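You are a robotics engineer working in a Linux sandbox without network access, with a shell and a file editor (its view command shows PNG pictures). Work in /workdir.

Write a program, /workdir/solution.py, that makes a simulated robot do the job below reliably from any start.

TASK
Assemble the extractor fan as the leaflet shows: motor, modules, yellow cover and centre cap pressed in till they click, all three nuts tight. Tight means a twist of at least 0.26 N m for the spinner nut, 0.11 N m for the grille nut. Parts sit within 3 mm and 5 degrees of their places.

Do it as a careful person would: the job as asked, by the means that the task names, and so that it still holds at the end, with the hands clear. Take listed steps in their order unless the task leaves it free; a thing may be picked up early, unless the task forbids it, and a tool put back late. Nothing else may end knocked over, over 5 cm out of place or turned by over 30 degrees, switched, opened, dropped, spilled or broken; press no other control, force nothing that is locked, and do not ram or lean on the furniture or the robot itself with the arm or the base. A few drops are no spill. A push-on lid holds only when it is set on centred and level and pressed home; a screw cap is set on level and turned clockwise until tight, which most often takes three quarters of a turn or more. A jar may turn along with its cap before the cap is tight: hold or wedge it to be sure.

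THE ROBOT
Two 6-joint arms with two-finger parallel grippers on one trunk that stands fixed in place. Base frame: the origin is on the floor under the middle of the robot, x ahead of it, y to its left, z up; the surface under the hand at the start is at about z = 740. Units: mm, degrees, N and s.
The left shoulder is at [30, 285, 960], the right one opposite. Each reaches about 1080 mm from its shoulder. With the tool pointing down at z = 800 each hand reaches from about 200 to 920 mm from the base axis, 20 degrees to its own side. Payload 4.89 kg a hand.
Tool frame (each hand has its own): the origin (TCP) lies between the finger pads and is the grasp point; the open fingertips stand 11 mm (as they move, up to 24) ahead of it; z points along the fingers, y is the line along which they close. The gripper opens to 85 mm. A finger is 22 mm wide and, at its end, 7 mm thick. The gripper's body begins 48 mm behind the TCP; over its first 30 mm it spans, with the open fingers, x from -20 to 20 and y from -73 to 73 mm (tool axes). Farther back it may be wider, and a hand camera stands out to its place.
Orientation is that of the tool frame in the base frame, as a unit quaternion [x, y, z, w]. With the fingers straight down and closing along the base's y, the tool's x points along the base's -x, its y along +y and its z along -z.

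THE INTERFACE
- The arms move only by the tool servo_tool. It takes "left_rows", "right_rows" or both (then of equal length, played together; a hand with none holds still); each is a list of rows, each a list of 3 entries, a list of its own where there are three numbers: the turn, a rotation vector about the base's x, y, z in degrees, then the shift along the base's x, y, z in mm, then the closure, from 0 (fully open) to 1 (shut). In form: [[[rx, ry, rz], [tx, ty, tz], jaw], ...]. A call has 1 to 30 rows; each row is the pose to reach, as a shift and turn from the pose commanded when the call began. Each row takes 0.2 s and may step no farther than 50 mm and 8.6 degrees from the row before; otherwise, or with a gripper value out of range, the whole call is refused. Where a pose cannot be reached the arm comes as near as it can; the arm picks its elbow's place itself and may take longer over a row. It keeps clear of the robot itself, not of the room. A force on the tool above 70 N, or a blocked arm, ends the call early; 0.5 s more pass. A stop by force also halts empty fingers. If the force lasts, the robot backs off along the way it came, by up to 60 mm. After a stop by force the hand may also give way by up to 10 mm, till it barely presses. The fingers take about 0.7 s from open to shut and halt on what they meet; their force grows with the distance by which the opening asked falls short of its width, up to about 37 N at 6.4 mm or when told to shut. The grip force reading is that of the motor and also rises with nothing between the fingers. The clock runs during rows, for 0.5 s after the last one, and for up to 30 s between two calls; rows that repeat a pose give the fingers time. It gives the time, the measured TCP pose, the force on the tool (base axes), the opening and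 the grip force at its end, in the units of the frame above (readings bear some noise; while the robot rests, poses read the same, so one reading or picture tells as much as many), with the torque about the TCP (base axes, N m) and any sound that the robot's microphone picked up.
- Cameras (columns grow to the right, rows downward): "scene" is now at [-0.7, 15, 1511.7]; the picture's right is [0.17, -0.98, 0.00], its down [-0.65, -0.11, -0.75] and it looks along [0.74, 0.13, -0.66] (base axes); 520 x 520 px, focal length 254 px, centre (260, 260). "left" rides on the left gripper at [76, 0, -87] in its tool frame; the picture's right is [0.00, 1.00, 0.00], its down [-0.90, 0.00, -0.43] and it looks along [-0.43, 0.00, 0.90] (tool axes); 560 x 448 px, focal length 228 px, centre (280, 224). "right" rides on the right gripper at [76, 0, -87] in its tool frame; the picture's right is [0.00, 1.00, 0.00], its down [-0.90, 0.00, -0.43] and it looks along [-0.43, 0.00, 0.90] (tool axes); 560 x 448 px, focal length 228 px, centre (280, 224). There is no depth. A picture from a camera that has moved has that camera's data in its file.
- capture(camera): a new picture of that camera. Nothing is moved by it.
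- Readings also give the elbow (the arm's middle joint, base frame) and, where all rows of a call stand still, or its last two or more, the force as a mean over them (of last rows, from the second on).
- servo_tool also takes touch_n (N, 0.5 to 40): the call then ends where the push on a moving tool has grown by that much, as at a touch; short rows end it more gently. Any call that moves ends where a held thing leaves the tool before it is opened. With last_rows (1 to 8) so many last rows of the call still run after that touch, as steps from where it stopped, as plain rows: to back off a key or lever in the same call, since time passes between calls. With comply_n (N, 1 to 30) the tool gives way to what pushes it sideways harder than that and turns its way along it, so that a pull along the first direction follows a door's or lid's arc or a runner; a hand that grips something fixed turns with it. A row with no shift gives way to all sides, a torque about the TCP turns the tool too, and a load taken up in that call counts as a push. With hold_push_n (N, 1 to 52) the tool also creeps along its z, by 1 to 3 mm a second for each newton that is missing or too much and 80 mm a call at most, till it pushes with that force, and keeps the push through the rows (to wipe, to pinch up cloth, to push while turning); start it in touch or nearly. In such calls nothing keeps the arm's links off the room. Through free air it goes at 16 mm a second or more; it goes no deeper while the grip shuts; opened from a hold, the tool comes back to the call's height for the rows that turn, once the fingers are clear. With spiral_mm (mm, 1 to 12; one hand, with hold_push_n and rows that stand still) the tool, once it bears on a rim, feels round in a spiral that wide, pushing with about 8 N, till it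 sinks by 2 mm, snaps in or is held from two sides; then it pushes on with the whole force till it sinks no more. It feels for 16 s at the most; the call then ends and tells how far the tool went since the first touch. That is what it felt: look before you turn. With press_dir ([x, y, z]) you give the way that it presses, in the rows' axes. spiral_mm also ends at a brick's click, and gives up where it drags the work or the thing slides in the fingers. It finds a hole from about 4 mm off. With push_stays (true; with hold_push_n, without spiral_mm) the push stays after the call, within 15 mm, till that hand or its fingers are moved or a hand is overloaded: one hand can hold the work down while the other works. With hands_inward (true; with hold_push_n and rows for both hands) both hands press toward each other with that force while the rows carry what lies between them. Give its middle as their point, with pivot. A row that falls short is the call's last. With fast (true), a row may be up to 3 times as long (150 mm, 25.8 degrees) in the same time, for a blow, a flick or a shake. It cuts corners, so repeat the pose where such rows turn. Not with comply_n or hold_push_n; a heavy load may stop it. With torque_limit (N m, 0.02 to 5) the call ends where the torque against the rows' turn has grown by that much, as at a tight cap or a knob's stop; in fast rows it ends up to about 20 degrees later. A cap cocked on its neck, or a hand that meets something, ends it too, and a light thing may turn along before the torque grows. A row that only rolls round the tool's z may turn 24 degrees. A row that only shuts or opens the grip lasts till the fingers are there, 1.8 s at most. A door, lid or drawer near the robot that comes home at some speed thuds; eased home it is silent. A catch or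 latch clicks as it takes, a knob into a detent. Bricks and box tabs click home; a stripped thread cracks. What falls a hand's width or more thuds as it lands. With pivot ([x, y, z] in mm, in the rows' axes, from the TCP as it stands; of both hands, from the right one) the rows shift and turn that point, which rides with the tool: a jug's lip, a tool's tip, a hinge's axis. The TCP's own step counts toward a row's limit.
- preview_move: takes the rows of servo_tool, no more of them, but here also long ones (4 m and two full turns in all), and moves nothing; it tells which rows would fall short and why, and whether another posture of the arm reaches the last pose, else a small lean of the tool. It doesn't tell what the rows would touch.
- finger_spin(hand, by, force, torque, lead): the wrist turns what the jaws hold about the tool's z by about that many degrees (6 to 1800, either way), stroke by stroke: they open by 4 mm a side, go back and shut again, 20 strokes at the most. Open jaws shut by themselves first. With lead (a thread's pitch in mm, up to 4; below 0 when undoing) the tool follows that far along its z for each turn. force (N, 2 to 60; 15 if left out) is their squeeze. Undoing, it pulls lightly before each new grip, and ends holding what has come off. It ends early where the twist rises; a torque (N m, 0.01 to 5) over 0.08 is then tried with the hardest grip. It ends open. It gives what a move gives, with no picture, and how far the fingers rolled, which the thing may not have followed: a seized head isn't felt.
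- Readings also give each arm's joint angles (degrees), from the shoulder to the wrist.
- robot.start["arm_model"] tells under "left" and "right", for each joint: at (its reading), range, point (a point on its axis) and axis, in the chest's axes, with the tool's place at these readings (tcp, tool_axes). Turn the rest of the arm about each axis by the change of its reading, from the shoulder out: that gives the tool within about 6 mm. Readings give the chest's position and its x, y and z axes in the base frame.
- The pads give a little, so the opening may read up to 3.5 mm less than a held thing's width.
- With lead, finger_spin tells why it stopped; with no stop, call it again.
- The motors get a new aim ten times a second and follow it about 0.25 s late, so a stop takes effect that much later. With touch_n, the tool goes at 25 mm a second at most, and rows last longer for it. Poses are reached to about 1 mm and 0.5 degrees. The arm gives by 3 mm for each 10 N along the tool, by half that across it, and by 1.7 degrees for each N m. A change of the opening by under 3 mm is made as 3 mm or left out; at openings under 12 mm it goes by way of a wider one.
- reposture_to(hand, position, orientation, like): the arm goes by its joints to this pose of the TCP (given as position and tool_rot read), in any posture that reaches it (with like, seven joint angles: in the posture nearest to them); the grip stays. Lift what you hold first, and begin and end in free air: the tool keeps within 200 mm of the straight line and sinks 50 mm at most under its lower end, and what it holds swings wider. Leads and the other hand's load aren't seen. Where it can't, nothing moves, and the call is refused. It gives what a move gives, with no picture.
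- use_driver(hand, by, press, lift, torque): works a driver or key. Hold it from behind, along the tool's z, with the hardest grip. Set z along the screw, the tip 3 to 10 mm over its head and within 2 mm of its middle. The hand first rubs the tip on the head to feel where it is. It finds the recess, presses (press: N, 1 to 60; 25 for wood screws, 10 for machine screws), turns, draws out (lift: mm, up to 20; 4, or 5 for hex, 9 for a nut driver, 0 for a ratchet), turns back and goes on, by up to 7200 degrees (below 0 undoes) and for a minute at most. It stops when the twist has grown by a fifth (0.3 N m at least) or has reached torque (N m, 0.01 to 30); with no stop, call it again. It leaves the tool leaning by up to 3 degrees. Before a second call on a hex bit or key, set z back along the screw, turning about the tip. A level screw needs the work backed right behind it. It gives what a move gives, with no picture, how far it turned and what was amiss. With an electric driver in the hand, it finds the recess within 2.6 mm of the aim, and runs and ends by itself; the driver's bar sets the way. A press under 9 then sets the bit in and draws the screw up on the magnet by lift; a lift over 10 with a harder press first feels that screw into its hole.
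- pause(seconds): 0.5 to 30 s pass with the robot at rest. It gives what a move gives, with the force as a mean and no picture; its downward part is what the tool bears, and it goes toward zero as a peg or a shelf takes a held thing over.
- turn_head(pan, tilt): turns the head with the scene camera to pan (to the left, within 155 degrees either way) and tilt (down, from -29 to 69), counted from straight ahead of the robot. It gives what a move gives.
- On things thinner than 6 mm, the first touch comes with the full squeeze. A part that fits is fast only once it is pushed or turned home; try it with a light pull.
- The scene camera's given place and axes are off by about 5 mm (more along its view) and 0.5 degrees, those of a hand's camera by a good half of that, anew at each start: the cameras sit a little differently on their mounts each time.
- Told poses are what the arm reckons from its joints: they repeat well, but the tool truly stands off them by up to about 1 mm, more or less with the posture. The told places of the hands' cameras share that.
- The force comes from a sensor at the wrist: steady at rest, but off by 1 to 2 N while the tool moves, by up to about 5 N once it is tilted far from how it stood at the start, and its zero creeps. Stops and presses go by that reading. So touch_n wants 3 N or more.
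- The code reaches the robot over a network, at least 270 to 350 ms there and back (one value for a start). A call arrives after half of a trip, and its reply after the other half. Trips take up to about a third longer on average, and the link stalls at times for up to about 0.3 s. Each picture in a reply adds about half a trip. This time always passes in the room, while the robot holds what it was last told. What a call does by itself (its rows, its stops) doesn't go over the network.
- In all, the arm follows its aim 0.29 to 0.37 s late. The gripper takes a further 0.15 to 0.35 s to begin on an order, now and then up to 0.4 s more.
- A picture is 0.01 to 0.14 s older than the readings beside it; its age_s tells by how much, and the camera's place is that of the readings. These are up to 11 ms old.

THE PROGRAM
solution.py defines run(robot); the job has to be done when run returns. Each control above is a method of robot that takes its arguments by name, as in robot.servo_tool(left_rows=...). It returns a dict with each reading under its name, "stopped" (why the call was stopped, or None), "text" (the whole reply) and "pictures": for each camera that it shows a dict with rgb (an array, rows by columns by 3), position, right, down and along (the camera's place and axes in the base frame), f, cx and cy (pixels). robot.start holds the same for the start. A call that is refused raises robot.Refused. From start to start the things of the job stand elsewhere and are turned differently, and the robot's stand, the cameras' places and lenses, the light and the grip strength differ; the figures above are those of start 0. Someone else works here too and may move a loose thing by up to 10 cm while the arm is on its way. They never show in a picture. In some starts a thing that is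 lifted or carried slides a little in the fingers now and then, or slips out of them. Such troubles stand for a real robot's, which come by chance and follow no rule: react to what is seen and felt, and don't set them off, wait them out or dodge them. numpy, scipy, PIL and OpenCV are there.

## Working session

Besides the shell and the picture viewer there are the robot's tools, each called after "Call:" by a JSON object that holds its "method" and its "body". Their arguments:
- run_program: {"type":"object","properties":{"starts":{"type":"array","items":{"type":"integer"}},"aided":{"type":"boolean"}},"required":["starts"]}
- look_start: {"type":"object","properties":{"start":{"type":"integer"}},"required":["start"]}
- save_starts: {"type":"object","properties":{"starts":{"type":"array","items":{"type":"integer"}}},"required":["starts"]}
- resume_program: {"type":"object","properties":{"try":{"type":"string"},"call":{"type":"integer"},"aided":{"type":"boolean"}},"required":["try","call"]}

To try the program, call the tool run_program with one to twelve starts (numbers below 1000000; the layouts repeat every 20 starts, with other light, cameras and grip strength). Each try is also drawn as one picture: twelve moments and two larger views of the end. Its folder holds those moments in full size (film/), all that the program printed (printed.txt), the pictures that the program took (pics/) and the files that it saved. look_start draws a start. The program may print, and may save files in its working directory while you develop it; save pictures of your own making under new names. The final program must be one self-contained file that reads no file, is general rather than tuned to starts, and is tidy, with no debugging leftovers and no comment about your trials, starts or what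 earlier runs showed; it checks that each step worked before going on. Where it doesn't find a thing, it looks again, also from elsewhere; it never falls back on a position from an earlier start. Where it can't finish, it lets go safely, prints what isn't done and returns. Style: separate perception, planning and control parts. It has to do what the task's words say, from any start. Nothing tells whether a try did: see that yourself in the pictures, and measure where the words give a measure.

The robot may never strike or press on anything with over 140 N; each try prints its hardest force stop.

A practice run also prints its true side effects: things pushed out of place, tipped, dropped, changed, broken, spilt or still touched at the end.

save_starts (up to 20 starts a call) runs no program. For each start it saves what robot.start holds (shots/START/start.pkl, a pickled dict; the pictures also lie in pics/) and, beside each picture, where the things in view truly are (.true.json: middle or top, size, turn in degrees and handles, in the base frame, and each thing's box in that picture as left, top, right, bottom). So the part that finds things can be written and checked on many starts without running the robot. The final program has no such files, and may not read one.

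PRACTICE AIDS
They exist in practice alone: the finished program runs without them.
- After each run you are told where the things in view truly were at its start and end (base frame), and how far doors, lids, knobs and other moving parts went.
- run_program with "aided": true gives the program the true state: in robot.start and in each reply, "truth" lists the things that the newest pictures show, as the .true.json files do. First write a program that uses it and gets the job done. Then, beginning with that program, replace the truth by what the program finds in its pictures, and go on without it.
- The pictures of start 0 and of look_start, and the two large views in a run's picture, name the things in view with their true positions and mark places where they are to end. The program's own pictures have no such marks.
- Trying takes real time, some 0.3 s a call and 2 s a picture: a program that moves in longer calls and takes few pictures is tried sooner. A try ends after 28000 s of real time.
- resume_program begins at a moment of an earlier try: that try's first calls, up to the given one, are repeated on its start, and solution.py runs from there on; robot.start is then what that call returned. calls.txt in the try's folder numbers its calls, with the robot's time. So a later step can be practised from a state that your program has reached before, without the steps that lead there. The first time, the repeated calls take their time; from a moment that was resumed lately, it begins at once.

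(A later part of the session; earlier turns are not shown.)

```bash
cd /workdir && cat src/b_see.py
```

```text
# ======================================================================================
# Perception
# ======================================================================================


@dataclass(frozen=True)
class Shape:
    """An upright box or cylinder of a model. Without height it is a mere outline."""
    half: tuple           # the radius, or half the length and half the breadth
    z: tuple              # bottom and top, or the height of an outline
    at: tuple = (0.0, 0.0)
    traced: bool = True   # whether its edges are looked for; it hides others in any case

    def outline(self, spacing):
        """Points all round it in the plane, with the way that the edge runs at each."""
        if len(self.half) == 1:
            count = int(np.clip(2 * math.pi * self.half[0] / spacing, 4, 90))
            angles = np.arange(count) * 2 * math.pi / count
            out = np.c_[np.cos(angles), np.sin(angles)]
            return self.at + out * self.half[0], out[:, ::-1] * (-1, 1)
        points, runs = [], []
        for axis in (0, 1):
            count = int(np.clip(2 * self.half[axis] / spacing - 1, 2, 30))
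            along = (np.arange(count) + 1.0) / (count + 1) * 2 - 1
            for side in (-1.0, 1.0):
                points.append(np.roll(np.c_[along, np.full(count, side)], axis, 1) * self.half)
                runs.append(np.tile(np.eye(2)[axis], (count, 1)))
        return self.at + np.vstack(points), np.vstack(runs)

    def edges(self, eye, spacing):
        """Points on its rims and on its upright edges as seen from the eye."""
        flat, runs = self.outline(spacing)
        points = [np.c_[flat, np.full(len(flat), z)] for z in self.z]
        runs = [np.c_[runs, np.zeros(len(flat))]] * len(self.z)
        away = eye[:2] - self.at
        if len(self.z) == 1 or np.hypot(*away) <= self.half[0]:
            posts = []
        elif len(self.half) == 1:
            spread = math.degrees(math.acos(self.half[0] / np.hypot(*away)))
            posts = [turned(away, side * spread) * self.half[0] / np.hypot(*away) for side in (-1, 1)]
        else:
            posts = [np.multiply(self.half, (x, y)) for x in (-1, 1) for y in (-1, 1)]
        for post in posts:
            slant = np.hypot(*(away - post)) / np.linalg.norm([*(away - post), eye[2] - self.z[1]])
            count = int(min((self.z[1] - self.z[0]) * slant / spacing, 12))
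            heights = np.linspace(*self.z, count + 2)[1:-1]
            points.append(np.c_[np.tile(self.at + post, (count, 1)), heights])
            runs.append(np.tile([0.0, 0.0, 1.0], (count, 1)))
        return np.vstack(points), np.vstack(runs)

    def hides(self, points, eye):
        if len(self.z) == 1:
            return np.zeros(len(points), bool)
        start = points - (*self.at, sum(self.z) / 2)
        ray = eye - points + 1e-9
        half = np.array([self.half[0], self.half[-1], (self.z[1] - self.z[0]) / 2]) - 0.2
        near, far = np.sort([(-half - start) / ray, (half - start) / ray], axis=0)
        near, far = near.max(1), far.min(1)
        if len(self.half) == 1:
            length = (ray[:, :2] ** 2).sum(1)
            middle = -(start[:, :2] * ray[:, :2]).sum(1) / length
            room = middle ** 2 - ((start[:, :2] ** 2).sum(1) - half[0] ** 2) / length
            chord = np.sqrt(np.maximum(room, 0.0))
            near, far = np.maximum(near, middle - chord), np.minimum(far, middle + chord)
        return (near < far) & (far > 0.0)

    def corners(self):
        flat = self.outline(0.4 * self.half[0])[0] if len(self.half) == 1 else \
            self.at + np.multiply(self.half, [(-1, -1), (-1, 1), (1, 1), (1, -1)])
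        return np.vstack([np.c_[flat, np.full(len(flat), z)] for z in self.z])


def disc(radius, *z, **more):
    return Shape((radius,), z, **more)


def block(length, breadth, *z, **more):
    return Shape((length / 2, breadth / 2), z, **more)


def placed(points, pose):
    """Points of a model, in the base frame when the model stands at the pose."""
    return np.c_[turned(points.T, pose[3]).T, points[:, 2]] + pose[:3]


class Model:
    """The shapes by which a thing is known. The first of them is its main body."""

    def __init__(self, *shapes, turn=np.eye(3), shift=(0.0, 0.0, 0.0)):
        self.shapes, self.turn, self.shift = shapes, turn, shift
        self.radius = np.hypot(*np.vstack(self.hulls())[:, :2].T).max()
        self.front, _, self.top = self.hulls()[0].max(0)

    def fallen(self, lie):
        """The model of the part as it lies, with its main body over the origin."""
        turn = Rotation.from_euler("zy", lie.angles, degrees=True).as_matrix()
        middle = np.array([np.mean(self.shapes[0].z), 0.0, lie.upright.size[2] / 2])
        shapes = self.shapes if lie.ways in (0, 1) else self.shapes[:1]
        return Model(*shapes, turn=turn, shift=(0.0, 0.0, lie.size[2] / 2) - turn[:, 2] * middle)

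    def laid(self, points):
        return points @ self.turn.T + self.shift

    def edges(self, eye, spacing):
        eye = (eye - self.shift) @ self.turn
        points, runs = map(np.vstack, zip(*(shape.edges(eye, spacing)
                                            for shape in self.shapes if shape.traced)))
        seen = ~np.any([shape.hides(points, eye) for shape in self.shapes], axis=0)
        return self.laid(points[seen]), runs[seen] @ self.turn.T

    def hulls(self):
        return [self.laid(shape.corners()) for shape in self.shapes]

    def plan(self, spacing):
        """The level edges that show from above, grouped by their height."""
        points, runs = self.edges(np.array([0.0, 0.0, 300.0]), spacing)
        level = np.abs(runs[:, 2]) < 0.5
        points, runs = points[level], runs[level]
        storeys = np.round((points[:, 2].max() - points[:, 2]) / 5.0)
        return [(points[storeys == k], runs[storeys == k]) for k in np.unique(storeys)
                if np.mean(storeys == k) > 0.04]


MODELS = {
    MOTOR: Model(disc(20.1, 0.6, 32.1), disc(20.3, 12.9), disc(20.3, 23.5), disc(2.8, 34.0, 71.6)),
    IMPELLER: Model(disc(17.0, 32.4), disc(3.1, 32.4), disc(16.5, 0.0, 31.0, traced=False)),
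    SPINNER: Model(disc(11.0, 0.5, 10.6)),
    SENSOR: Model(block(21.8, 21.8, 0.5, 24.0)),
    TIMER: Model(block(35.6, 21.7, 0.0, 23.6), disc(5.8, 25.4)),
    CAPACITOR: Model(disc(10.9, 1.0, 31.3), disc(8.6, 32.4)),
    COVER: Model(block(54.8, 20.9, 0.3, 17.1)),
    SCREEN: Model(disc(50.4, 0.5, 6.6), disc(22.85, 19.6), disc(19.35, 19.6)),
    GRILLE: Model(block(187.7, 187.7, 0.0, 49.0), disc(57.3, 49.0), disc(17.2, 68.0),
                  disc(3.0, 49.0, at=(73.0, 0.0)), disc(3.0, 49.0, at=(-73.0, 0.0))),
    NUT: Model(disc(12.0, 3.7, 13.4), disc(2.9, 13.4)),
    CAP: Model(disc(20.8, 0.3, 10.3)),
}
MODELS.update({lie: MODELS[lie.upright].fallen(lie) for lie in FALLEN})

# Small features which tell that a part lies this way up and no other.
MARKS = {
    SENSOR: Model(*(disc(1.2, 24.0, at=(x, y)) for x in (-5.0, 0.0, 5.0) for y in (-5.0, 0.0, 5.0))),
    TIMER: Model(disc(5.8, 25.4)),
    CAPACITOR: Model(disc(8.6, 32.4)),
    UPTURNED[SPINNER]: Model(disc(2.75, 12.8)),
    UPTURNED[COVER]: Model(block(16.7, 51.0, 17.0)),
    UPTURNED[NUT]: Model(disc(7.7, 13.2)),
    UPTURNED[CAP]: Model(disc(16.6, 12.0)),
}

HOUSING = (
    block(180.4, 180.4, 71.2), block(174.4, 174.4, 71.2), block(220.0, 200.0, 62.0),
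    disc(54.6, 91.3), disc(51.0, 91.3), disc(46.8, 86.2),
    block(27.3, 27.3, 64.0, 73.3, at=(62.0, -64.0)),
    block(41.3, 27.3, 64.0, 73.3, at=(-58.0, -66.0)),
    block(46.3, 12.5, 64.0, 78.4, at=(-45.0, 70.0)),
    disc(14.2, 64.0, 77.0, at=(62.0, 64.0)), disc(11.3, 77.0, at=(62.0, 64.0)),
    disc(6.7, 64.0, 108.6, at=(73.0, 0.0)), disc(6.7, 64.0, 108.6, at=(-73.0, 0.0)),
)


def gripper_hulls(opening):
    """What the gripper takes up, in the tool's frame."""
    inner, tip = opening / 2, tip_lead(opening)
    hulls = [[(x, y, -46.0) for x in (-40, 20) for y in (-75, 75)]]
    for side in (-1, 1):
        hulls.append([(x, side * (inner + y), tip - z) for x in (-11, 11)
                      for y, z in ((0, 0), (7, 0), (0, 38), (14, 38))])
        hulls.append([(x, side * y, z) for x in (-40, 13) for y in (inner, 150)
                      for z in (tip - 36, -55)])
    return [np.array(hull, float) for hull in hulls]


class View:
    """A picture from a hand, with the camera's place and the pixels that nothing covers."""

    def __init__(self, side, picture, hand, rotation, opening, mount):
        self.side, self.hand, self.rotation = side, hand.copy(), rotation
        self.rgb = cv2.GaussianBlur(picture["rgb"].astype(np.float32), (0, 0), 0.6)
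        self.focal, self.centre = picture["f"], np.array([picture["cx"], picture["cy"]]) - 0.5
        self.set_mount(mount)
        self.clear = np.pad(np.ones(np.subtract(self.rgb.shape[:2], 8), np.uint8), 4)
        self.clear = self.without(hand[:3] + rotation.apply(hull) for hull in gripper_hulls(opening)).clear

    def set_mount(self, mount):
        offset, turn = mount
        self.eye = self.hand[:3] + self.rotation.apply(offset)
        self.axes = (self.rotation * turn).as_matrix()

    def project(self, points):
        local = (points - self.eye) @ self.axes
        return local[:, :2] / np.maximum(local[:, 2:], 5.0) * self.focal + self.centre

    def grain(self, point):
        """How many mm a pixel covers there."""
        return max((point[:3] - self.eye) @ self.axes[:, 2], 60.0) / self.focal

    def silhouette(self, hulls, margin=0):
        mask = np.zeros_like(self.clear)
        for hull in hulls:
            corners = cv2.convexHull(np.round(16 * self.project(hull)).astype(np.int32))
            cv2.fillConvexPoly(mask, corners, 1, shift=4)
        kernel = np.ones((2 * abs(margin) + 1,) * 2, np.uint8)
        return cv2.dilate(mask, kernel) if margin >= 0 else cv2.erode(mask, kernel)

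    def without(self, hulls, margin=2):
        """The same view with these bodies left out of account."""
        view = copy.copy(self)
        view.clear = self.clear & (1 - self.silhouette(hulls, margin))
        return view

    def shows(self, pixels):
        columns, rows = np.clip(np.round(pixels), 0, np.subtract(self.clear.shape[::-1], 1)).astype(int).T
        return self.clear[rows, columns] > 0

    def sample(self, pixels, image=None):
        image = self.rgb if image is None else image
        return cv2.remap(image, pixels.astype(np.float32), None, cv2.INTER_LINEAR)

    def nearest_edges(self, pixels, normals, radius):
        """For each pixel the offset along its normal to the best edge near by, and its strength."""
        steps = np.arange(-radius - 1.0, radius + 1.1, 0.5)
        line = pixels[:, None] + normals[:, None] * steps[:, None]
        run = normals[:, None, ::-1] * (-1, 1)
        left, middle, right = (self.sample(line + k * run) for k in (-1, 0, 1))
        profile = (left + middle + right) / 3
        across = np.linalg.norm(profile[:, 2:] - profile[:, :-2], axis=2)
        along = np.linalg.norm(right - left, axis=2)[:, 2:-2] / 2
        before, peak, after = across[:, :-2], across[:, 1:-1], across[:, 2:]
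        contrast = np.maximum(peak - along, 0.0) / (profile[:, 2:-2].mean(2) + 25.0)
        strength = contrast ** 2 / (contrast ** 2 + 0.05 ** 2) * ((peak >= before) & (peak > after))
        offsets = steps[2:-2] + 0.25 * (before - after) / np.minimum(before - 2 * peak + after, -1e-6)
        merit = strength * np.sqrt(contrast) * np.exp(-0.5 * (steps[2:-2] / (0.7 * radius)) ** 2)
        best = np.arange(len(pixels)), merit.argmax(1)
        return np.clip(offsets[best], -radius, radius), strength[best]

    def edge_field(self, middle, z, count, step):
        """A map of the level plane at z: how distinctly, and at what doubled angle, edges run."""
        grid = np.arange(-count, count + 1) * step
        x, y = np.meshgrid(middle[0] + grid, middle[1] + grid)
        pixels = self.project(np.c_[x.ravel(), y.ravel(), np.full(x.size, z)]).reshape(*x.shape, 2)
        flat = np.log(self.sample(pixels) + 25.0)
        dx, dy = (cv2.Sobel(flat, -1, *order, scale=1 / 8) for order in ((1, 0), (0, 1)))
        weight = self.sample(pixels, self.clear) / ((dx * dx + dy * dy).sum(2) + 0.06 ** 2)
        return (dy * dy - dx * dx).sum(2) * weight, (-2 * dx * dy).sum(2) * weight


@dataclass
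class Match:
    """The edge points of a model that a view shows, and where the picture has them."""
    points: np.ndarray
    targets: np.ndarray
    normals: np.ndarray
    strengths: np.ndarray
    merits: np.ndarray    # from 0 to 1: how distinct each edge is, and how near its place
    shown: float          # the share of the edges that is in sight

    @property
    def score(self):
        return self.merits.mean()

    @property
    def weakest(self):
        """The score in the direction that the picture bears out least."""
        expected = self.normals.T @ self.normals + 1e-6 * np.eye(2)
        found = self.normals.T * self.merits @ self.normals
        return np.linalg.eigvals(np.linalg.solve(expected, found)).real.min()

    def errors(self, view, pose):
        off = view.project(placed(self.points, pose)) - self.targets
        return (off * self.normals).sum(1) * self.strengths


def match(view, model, pose, radius=1.5):
    eye = np.array([*turned(view.eye[:2] - pose[:2], -pose[3]), view.eye[2] - pose[2]])
    points, runs = model.edges(eye, 2.5 * view.grain(pose))
    pixels = view.project(placed(points, pose))
    runs = view.project(placed(points + 0.1 * runs, pose)) - pixels
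    normals = runs[:, ::-1] * (-1, 1) / (np.linalg.norm(runs, axis=1, keepdims=True) + 1e-9)
    shown = view.shows(pixels)
    if shown.sum() < 6:
        return None
    points, pixels, normals = points[shown], pixels[shown], normals[shown]
    offsets, strengths = view.nearest_edges(pixels, normals, radius)
    merits = strengths * np.exp(-0.5 * (offsets / 0.7) ** 2)
    return Match(points, pixels + normals * offsets[:, None], normals, strengths, merits, shown.mean())


def shifted(pose, change, yaw):
    return pose + np.array([*turned(change, yaw), *change[2:]])


def settle(errors, start, pull):
    """The values that make the errors least, outliers aside, with some pull towards zero."""
    at, step, ways = errors(start), np.zeros(len(start)), np.eye(len(start))
    slopes = np.transpose([(errors(start + 1e-3 * way) - at) / 1e-3 for way in ways])
    for width in (1.0, 0.7, 0.5, 0.35, 0.35, 0.35):
        weighted = slopes.T / (1.0 + ((at + slopes @ step) / width) ** 2)
        step = -np.linalg.solve(weighted @ slopes + pull * ways, weighted @ at + pull * start)
    return start + step


def fit(view, model, pose, slack=(20.0, 20.0, 0.0, 20.0), radii=(3.0, 2.0, 1.5)):
    """Moves the model onto the picture's edges. Returns its pose and how well it matches.

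    The slack says how far it is expected to be off: along and across the hand, up, and in yaw.
    """
    change = np.zeros(4)

    def pose_for(change):
        return shifted(pose, change * slack, view.hand[3])

    for radius in radii:
        found = match(view, model, pose_for(change), radius)
        if found is None:
            return pose, None
        change = settle(lambda values: found.errors(view, pose_for(values)), change, 0.09)
    return pose_for(change), match(view, model, pose_for(change))


def scan(view, model, pose, reach, yaws, keep=1, coarse=1):
    """The poses within reach of this one at which the model's plan lies best on the edges."""
    step = view.grain(pose + (0, 0, model.top, 0))
    inner, rim = (math.ceil(size / step / coarse) for size in (reach, model.radius + 1.0))
    votes = np.zeros((len(yaws), 2 * inner + 1, 2 * inner + 1), np.float32)
    for points, runs in model.plan(2.5 * step * coarse):
        field = view.edge_field(pose, pose[2] + points[:, 2].mean(), (inner + rim) * coarse, step)
        cosine, sine = (cv2.blur(part, (coarse, coarse))[::coarse, ::coarse] for part in field)
        cosine, sine = cosine.astype(np.float32), sine.astype(np.float32)
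        for vote, yaw in zip(votes, yaws):
            corners = np.round(turned(points.T, yaw).T / step / coarse).astype(int) + rim
            angles = 2 * (np.arctan2(runs[:, 1], runs[:, 0]) + math.radians(yaw))
            for (x, y), angle in zip(corners, angles):
                window = np.s_[y:y + 2 * inner + 1, x:x + 2 * inner + 1]
                vote += math.cos(angle) * cosine[window] + math.sin(angle) * sine[window]
    best, poses = votes.max(0), []
    for _ in range(keep):
        y, x = np.unravel_index(best.argmax(), best.shape)
        poses.append(np.array([*(pose[:2] + (np.array([x, y]) - inner) * step * coarse), pose[2],
                               yaws[votes[:, y, x].argmax()]]))
        cv2.circle(best, (int(x), int(y)), math.ceil(10.0 / step / coarse), -1e9, -1)
    return poses


def calibrate(views, model, pose, mount):
    """Finds the camera's mount and the model's pose together, from views all round it.

    Such views don't tell the camera's roll about the hand's axis, so that stays as it is.
    """
    def own_match(view):
        starts = [scan(view, model, pose + (0, 0, up, 0), 10.0, pose[3] + np.arange(-3.0, 3.1))[0]
                  for up in np.arange(-7.5, 7.6, 2.5)]
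        found = [fit(view, model, start, (20.0, 20.0, 3.0, 20.0))[1] for start in starts]
        return max(filter(None, found), key=lambda one: one.score, default=None)

    def adopt(change):
        tilt = Rotation.from_rotvec([*change[3:5], 0.0], degrees=True)
        changed = mount[0] + change[:3], tilt * mount[1]
        for view in views:
            view.set_mount(changed)
        return changed, pose + np.insert(change[5:], 2, 0.0)

    def errors(change):
        moved = adopt(change)[1]
        return np.concatenate([one.errors(view, moved) for view, one in zip(views, matches)])

    change, matches = np.zeros(8), [own_match(view) for view in views]
    for radius in (2.0, 1.5, 1.5, 1.5):
        if not all(matches):
            break
        change = settle(errors, settle(errors, change, 1e-3), 1e-3)
        moved = adopt(change)[1]
        matches = [match(view, model, moved, radius) for view in views]
    return *adopt(change), min(one.score if one else 0.0 for one in matches)


def fan_model(fitted):
    """The housing with the parts that are in it."""
    shapes = [] if GRILLE in [step.part for step in fitted] else list(HOUSING)
    for step in fitted:
        shapes += [replace(shape, at=tuple(np.add(shape.at, step.place)),
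                           z=tuple(z + step.seat for z in shape.z),
                           traced=shape.traced and step.part is GRILLE)
                   for shape in MODELS[step.part].shapes]
    return Model(*sorted(shapes, key=lambda shape: not shape.traced))


def bulk(part, pose):
    """The corners of the room that a part takes up."""
    length, breadth, height = part.upright.size
    shape = block(length, breadth, 0.0, height) if part.upright.ways else disc(length / 2, 0.0, height)
    return placed(MODELS[part].laid(shape.corners()), pose)


# Colours, as ranges of log(red / green) and of log(blue / green). Glare pales them all.
VIVID = {SPINNER: ((0.45, 3.0), (-0.5, 0.5)), SENSOR: ((-3.0, -0.28), (0.3, 3.0)),
         TIMER: ((-3.0, -0.28), (-3.0, -0.22)), COVER: ((-0.1, 0.45), (-3.0, -0.4))}
FLOORS = {TRAY: ((-0.4, -0.02), (-0.3, 0.3)), TABLE: ((0.02, 0.3), (-0.4, -0.11))}
LEAST_SCORE = 0.42


def share(view, mask, colour):
    """The share of the pixels under the mask that have this colour."""
    pixels = np.log(view.rgb[(mask & view.clear) > 0] + 12.0)
    tints = pixels[:, [0, 2]] - pixels[:, [1]]
    low, high = np.transpose(colour)
    return np.all((low < tints) & (tints < high), axis=1).sum() / max(len(tints), 20)


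def floor_shares(view, body):
    """How much of a tray and of the table shows all round the body."""
    ring = view.silhouette([body], 9) - view.silhouette([body], 3)
    return {z: share(view, ring, colour) for z, colour in FLOORS.items()}


def colour_merit(view, part, pose):
    """From -1, where the spot has another part's colour, to 1, where it has this part's."""
    mask = view.silhouette([placed(hull, pose) for hull in MODELS[part].hulls()], -1)
    shares = {other: share(view, mask, colour) for other, colour in VIVID.items()}
    own = shares.pop(part.upright, 0.0)
    return float(np.clip(4.0 * (own - max(shares.values())), -1.0, 1.0))


@dataclass(eq=False)
class Sighting:
    part: Part
    pose: np.ndarray
    score: float


def examine(view, part, pose):
    """The part as it stands near this pose on a tray or on the table, or None."""
    model, floors = MODELS[part], floor_shares(view, bulk(part, pose))
    rough = match(view, model, pose, 3.0)
    if sum(floors.values()) < 0.5 or rough is None or rough.strengths.mean() < 0.35:
        return None
    sight = pose[:3] + (0.0, 0.0, model.top) - view.eye
    nudge = 3.0 * view.grain(pose) * np.array([*sight[:2], 0.0, 0.0]) / (np.hypot(*sight[:2]) + 1e-6)
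    fits = [fit(view, model, pose + (*(sight * (z - pose[2]) / sight[2]), 0.0) + k * nudge)
            for z in floors if floors[z] > 0.25 or part is GRILLE for k in (-1, 0, 1)]
    fits = [(pose, found) for pose, found in fits if found and found.shown > 0.55]
    if not fits:
        return None
    pose, found = max(fits, key=lambda one: one[1].score + 0.1 * floors[one[0][2]])
    colour = colour_merit(view, part, pose)
    score = found.score + (0.15 * (colour - 1.0) if part.upright in VIVID else 0.0)
    if colour < -0.4 or score < LEAST_SCORE or found.weakest < 0.2:
        return None
    return Sighting(part, pose, score)


def sightings_of(view, part, middle, reach, keep):
    """Where within reach of the middle the part seems to stand, the likeliest place first."""
    model, large = MODELS[part], MODELS[part].radius > 40.0
    yaws = np.arange(-180.0, 360.0 / part.ways - 180.0, 3.0 if large else 7.5) if part.ways else [0.0]
    poses = scan(view, model, np.array([*middle[:2], TRAY, 0.0]), reach, yaws, keep, 1 + large)
    sightings = filter(None, (examine(view, part, pose) for pose in poses))
    return sorted(sightings, key=lambda sighting: -sighting.score)


def mark_merit(view, sighting):
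    """Above zero where the mark of a part that lies this way shows, below zero where it doesn't."""
    found = sighting.part in MARKS and match(view, MARKS[sighting.part], sighting.pose)
    return float(np.clip(3.0 * (found.score - 0.17), -0.5, 0.15)) if found else 0.0


def outdone(sighting, others):
    """Whether one of the others tells better what stands at that spot."""
    radius = MODELS[sighting.part].radius
    return any(other.score > sighting.score + (0.0 if other.part is sighting.part else 0.14)
               and MODELS[other.part].radius > 0.8 * radius
               and apart(other.pose, sighting.pose) < max(other.part.size[:2]) / 2 + 5.0
               for other in others)


def beside_fan(view, housing):
    """The view without the housing and all that may be fitted to it."""
    bodies = block(224.0, 204.0, 0.0, 75.0), block(190.0, 190.0, 60.0, 134.0)
    return view.without(placed(body.corners(), housing) for body in bodies)


class Eyes:
    """Finds the housing and the parts in the pictures of the hands' cameras."""

    def __init__(self):
        self.mounts = {}

    def view(self, side, picture, hand, rotation, opening):
        if side not in self.mounts:
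            axes = np.transpose([picture["right"], picture["down"], picture["along"]])
            self.mounts[side] = (rotation.inv().apply(picture["position"] - hand[:3]),
                                 rotation.inv() * Rotation.from_matrix(axes))
        return View(side, picture, hand, rotation, opening, self.mounts[side])

    def calibrate(self, views, housing, fitted):
        """Learns how the camera sits. Returns the housing's pose, or None if the views disagree."""
        side = views[0].side
        mount, pose, score = calibrate(views, fan_model(fitted), housing, self.mounts[side])
        if score < 0.48:
            return None
        self.mounts[side] = mount
        return pose

    def housing(self, view, fitted, guess=None, sure=True):
        """The housing's pose, or None. Unless the camera is known for sure, its height may be off."""
        model = fan_model(fitted)
        slack = (20.0, 20.0, 0.0 if sure else 4.0, 20.0)
        if guess is None:
            middle = np.array([*view.hand[:2], TABLE, 0.0])
            searches = [(middle, 250.0, np.arange(-180.0, 180.0, 3.0), 3)]
        else:
            searches = [(guess, 8.0, guess[3] + np.arange(-6.0, 6.1, 2.0), 1),
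                        (guess, 120.0, guess[3] + np.arange(-39.0, 40.0, 3.0), 3)]
        for middle, reach, yaws, coarse in searches:
            pose = scan(view, model, middle, reach, yaws, coarse=coarse)[0]
            starts = [scan(view, model, pose + (0.0, 0.0, 0.0, turn), 8.0,
                           pose[3] + turn + np.arange(-3.0, 3.1))[0]
                      for turn in ((0.0, 90.0, 180.0, 270.0) if guess is None else (0.0,))]
            pose, found = max((fit(view, model, start, slack) for start in starts),
                              key=lambda result: result[1].score if result[1] else 0.0)
            if found and found.score > 0.45 and found.shown > 0.3:
                return np.array([*pose[:2], TABLE, pose[3]])
        return None

    def survey(self, view, parts, housing):
        """All that may be one of the parts. The table behind the housing is the leaflet's place."""
        view = beside_fan(view, housing)
        middle = view.hand[:2] + turned((-20.0, 0.0), view.hand[3])
        found = [sighting for part in parts for sighting in sightings_of(view, part, middle, 230.0, 5)
                 if sighting.pose[2] == TRAY or sighting.pose[0] < housing[0] + 200.0]
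        return [sighting for sighting in found if not outdone(sighting, found)]

    def part(self, view, lies, near, rivals, housing):
        """A part in one of these lies as a close look shows it, where no rival fits the picture better."""
        view = beside_fan(view, housing)
        merits = {sighting: sighting.score + mark_merit(view, sighting)
                  for lie in lies for sighting in sightings_of(view, lie, near, 120.0, 4)}
        for sighting in sorted(merits, key=lambda one: apart(one.pose, near) / 1000.0 - merits[one]):
            others = (other for rival in rivals for other in sightings_of(view, rival, sighting.pose, 8.0, 1))
            if merits[sighting] >= LEAST_SCORE and not outdone(sighting, others):
                return sighting
        return None

    def hold(self, view, part, hold, axis=2):
        """The hold as the picture shows it, where the part may be off along one axis, or None."""
        model, hand, way = MODELS[part], view.hand, np.eye(4)[axis]
        slack = 5.0 * way + (0.0, 0.0, 0.0, 3.0 * bool(part.ways))
        fits = [fit(view, model, shifted(hand, hold + off * way, hand[3]), slack, (2.0, 1.5))
                for off in np.arange(-12.0, 12.1, 1.5)]
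        pose, found = max(fits, key=lambda result: result[1].score if result[1] else 0.0)
        if found is None or found.score < 0.3:
            return None
        return np.array([*turned(pose - hand, -hand[3]), *(pose - hand)[2:]])

    def bare(self, view, spot, radius):
        """Whether the view shows nothing but the table there."""
        mask = view.silhouette([placed(disc(radius, 0.0).corners(), np.array([*spot, TABLE, 0.0]))])
        return (mask & view.clear).sum() > 0.7 * mask.sum() and share(view, mask, FLOORS[TABLE]) > 0.9
```

```bash
cd /workdir && cat src/c_control.py
```

```text
# ======================================================================================
# Control
# ======================================================================================

FULL_OPENING = 85.0
WRIST_RANGE = 163.0     # roll to either side of the wrist's middle
GIVE = 0.45             # mm by which the commanded pose lies past the tool for each newton


class Setback(Exception):
    """A step went wrong in a way that another attempt may put right."""


def pointing_down(yaw, pitch):
    return Rotation.from_euler("yz", [180.0 + pitch, yaw], degrees=True)


def closure(opening):
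    return float(np.clip(1.0 - opening / FULL_OPENING, 0.0, 1.0))


class Arm:
    """One arm with its fingers down. It keeps track of the commanded pose, the aim."""

    def __init__(self, robot, side):
        self.robot, self.side = robot, side
        self.sign = 1.0 if side == "left" else -1.0
        self.axis = np.array([60.0, 420.0 * self.sign])
        self.clicked = False
        self.held = None
        self.pitch = 0.0
        self._read(robot.start)
        self._resync()
        self.opening = self.gap
        self.free_force = self.force.copy()

    # ---- what the arm can do

    def middle_yaw(self, xy):
        """The yaw at which the wrist is in the middle of its range when the hand is at xy."""
        dx, dy = xy[0] - self.axis[0], xy[1] - self.axis[1]
        offset = math.asin(138.0 / max(math.hypot(dx, dy), 139.0))
        return math.degrees(math.atan2(dy, dx) + self.sign * offset)

    def wrist_yaw(self, xy, yaw):
        """The yaw as the wrist counts it at xy, or None if the wrist can't turn that far."""
        middle = self.middle_yaw(xy)
        roll = wrap(yaw - middle)
        return middle + roll if abs(roll) <= WRIST_RANGE else None

    def reach(self, z):
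        return math.sqrt(928.0 ** 2 - (z - 702.0) ** 2) - 5.0

    def reaches(self, xy, z):
        return 280.0 <= apart(xy, self.axis) <= self.reach(z)

    def within_reach(self, xy, z):
        """The point nearest to xy that the hand reaches at that height."""
        out = np.asarray(xy[:2], float) - self.axis
        length = np.hypot(*out)
        return self.axis + out / length * np.clip(length, 280.0, self.reach(z))

    # ---- readings

    def _read(self, reply):
        self.rotation = Rotation.from_quat(reply[self.side + "_tool_rot"])
        position = reply[self.side + "_position"]
        across = self.rotation.apply([0.0, 1.0, 0.0])
        middle = self.middle_yaw(position)
        yaw = middle + wrap(math.degrees(math.atan2(-across[0], across[1])) - middle)
        self.pose = np.array([*position, yaw], float)
        self.gap = reply[self.side + "_finger_gap"]
        self.force = np.array(reply[self.side + "_ft_force"], float)
        self.twist = reply[self.side + "_ft_torque"][2]
        heard = [line for line in reply.get("text", "").splitlines() if line.startswith("heard")]
        self.clicked |= any("snap" in line or "click" in line for line in heard)

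    def _resync(self):
        self.aim = self.pose.copy()
        self.lean = (pointing_down(self.pose[3], self.pitch) * self.rotation.inv()).as_rotvec(degrees=True)

    @property
    def load(self):
        """The upward force on the tool, less what it read when it last hung free."""
        return self.force[2] - self.free_force[2]

    @property
    def tips(self):
        return self.pose[2] - tip_lead(self.gap)

    def grips(self, width):
        return abs(self.gap - width) < 3.0

    # ---- rows

    def _line(self, start, end, step=45.0, turn=8.4):
        count = max(np.linalg.norm((end - start)[:3]) / step, abs(end[3] - start[3]) / turn)
        count = max(1, math.ceil(count))
        return [start + (end - start) * k / count for k in range(1, count + 1)]

    def _send(self, rows, **options):
        """Sends rows of turn, shift and opening. Returns why they were stopped, or None."""
        rows = [[turn.tolist(), shift.tolist(), closure(opening)] for turn, shift, opening in rows]
        try:
            reply = self.robot.servo_tool(**{self.side + "_rows": rows}, **options)
        except self.robot.Refused as reason:
            raise Setback(f"the {self.side} arm refused a move: {reason}") from reason
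        self._read(reply)
        return reply["stopped"]

    def _play(self, poses, openings=None, **options):
        """Plays poses, one a row. Returns why it was stopped, or None."""
        openings = openings or [self.opening] * len(poses)
        for first in range(0, len(poses), 30):
            batch, jaws = poses[first:first + 30], openings[first:first + 30]
            level = all(abs(pose[3] - self.aim[3]) < 5.0 for pose in batch)
            righting = np.clip(self.lean, -2.5, 2.5) * level
            stop = self._send([(righting + (0.0, 0.0, pose[3] - self.aim[3]), (pose - self.aim)[:3], opening)
                               for pose, opening in zip(batch, jaws)], **options)
            self.aim, self.opening, self.lean = batch[-1].copy(), jaws[-1], self.lean - righting
            if stop and "row's line" not in stop:
                self._resync()
            elif stop or "hold_push_n" in options:
                self.aim[2] = self.pose[2] - GIVE * max(self.load, 0.0)
                if apart(self.aim, self.pose) > 1.5 or abs(self.aim[3] - self.pose[3]) > 1.5:
                    self.aim[[0, 1, 3]] = self.pose[[0, 1, 3]]
            if stop:
                return stop
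        return None

    def _check_held(self):
        if self.held is not None and self.gap < 2.5:
            name, self.held = self.held.name, None
            raise Setback(f"the {name} slipped out of the fingers")

    # ---- moves through free air

    def move(self, *waypoints, opening=None):
        """Goes through the waypoints. A new opening is taken up after the first of them."""
        waypoints = [np.array([*self.within_reach(point, point[2]), *point[2:]]) for point in waypoints]
        for _ in range(3):
            poses, openings, start = [], [], self.aim
            for point in waypoints:
                leg = self._line(start, point)
                changed = opening is not None and (poses or len(waypoints) == 1)
                openings += [opening if changed else self.opening] * len(leg)
                poses += leg
                start = point
            stop = self._play(poses, openings)
            self._check_held()
            if stop is None:
                break
            if "left the tool" not in stop:
                raise Setback(f"the {self.side} hand met something")
            while len(waypoints) > 1 and apart(waypoints[0], self.aim) < 1.0 \
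                    and waypoints[0][2] < self.aim[2]:
                waypoints.pop(0)
        error = self.pose - self.aim
        if np.abs(error).max() > 25.0:
            self._resync()
            raise Setback(f"the {self.side} hand did not get where it was sent")
        self.aim += np.where(np.abs(error) > 1.2, error, 0.2 * error)
        self.free_force = self.force.copy()

    def go(self, pose, clear, opening=None):
        """Rises to the clear height, crosses over and comes down on the pose."""
        x, y, z, yaw = pose
        level = max(clear, z)
        points = [(*self.aim[:2], max(clear, self.aim[2]), self.aim[3]), (x, y, level, yaw)]
        if z < level:
            points.append((x, y, z, yaw))
        self.move(*points, opening=opening)

    def rise(self, z, opening=None):
        self.move((*self.aim[:2], z, self.aim[3]), opening=opening)

    def tilt(self, pitch):
        """Pitches the hand about the line on which the fingers close. The camera rises with it."""
        axis = np.array([*turned((0.0, 1.0), self.aim[3]), 0.0])
        angles = np.linspace(0.0, pitch - self.pitch, math.ceil(abs(pitch - self.pitch) / 8.0) + 1)
        self._send([(axis * angle, np.zeros(3), self.opening) for angle in angles])
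        back = self.rotation.apply([0.0, 0.0, -1.0])
        self.pitch = math.degrees(math.atan2(turned(back, -self.pose[3])[0], back[2]))
        if abs(self.pitch - pitch) > 2.5:
            self._resync()
            self._check_held()
            raise Setback(f"the {self.side} hand could not be tilted")
        self.pitch = pitch

    # ---- moves in touch

    def lower(self, z, over=None, touch=4.0, step=4.0, gentle=0.0):
        """Comes down to z, first shifting to the pose 'over'. Tells whether it met something.

        Over the last 'gentle' mm it goes at half the speed.
        """
        start = self.aim if over is None else np.array(over, float)
        end = np.array([*start[:2], z, start[3]])
        near = end + (0.0, 0.0, min(gentle, start[2] - z), 0.0) if gentle else end
        poses = [] if over is None else self._line(self.aim, start, step=5.0, turn=4.0)
        poses += self._line(start, near, step=step) + (self._line(near, end, step=step / 2) if gentle else [])
        stop = self._play(poses, touch_n=touch)
        self._check_held()
        return stop is not None

    def sink(self, z):
        """Goes on down to z for as long as each touch gives way."""
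        for _ in range(6):
            before = self.pose[2]
            if not self.lower(z, touch=6.0, step=3.0) or self.pose[2] > before - 2.0:
                return

    def push(self, newtons, rows=4, **options):
        self._play([self.aim.copy()] * rows, hold_push_n=newtons, **options)
        self._check_held()

    def shut(self):
        self._play([self.aim.copy()], [0.0])

    def release(self, opening):
        """Takes the load off what it holds and opens the fingers."""
        self.held = None
        eased = np.array([*self.aim[:2], self.pose[2] - 0.3, self.aim[3]])
        self._play([eased, eased, eased], [self.opening, self.opening, opening])

    # ---- turning nuts

    def roll(self, by, speed, sink=0.0, **options):
        """Rolls the hand by speed degrees a row. Returns how far it got and if it was stopped."""
        before = self.pose[3]
        stop = self._play(self._line(self.aim, self.aim + [0.0, 0.0, -sink, by], turn=speed),
                          **options)
        self._check_held()
        return abs(self.pose[3] - before), stop is not None

    def regrip(self, pose, opening):
        """Opens, goes to the pose by rolling round what it held, and shuts again."""
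        pose = np.array(pose, float)
        start = np.array([*pose[:3], self.aim[3]])
        poses = [self.aim.copy(), start] + self._line(start, pose, turn=24.0) + [pose, pose]
        self._play(poses, [opening] * (len(poses) - 1) + [0.0])

    def picture(self):
        return self.robot.capture(camera=self.side)["pictures"][self.side]
```

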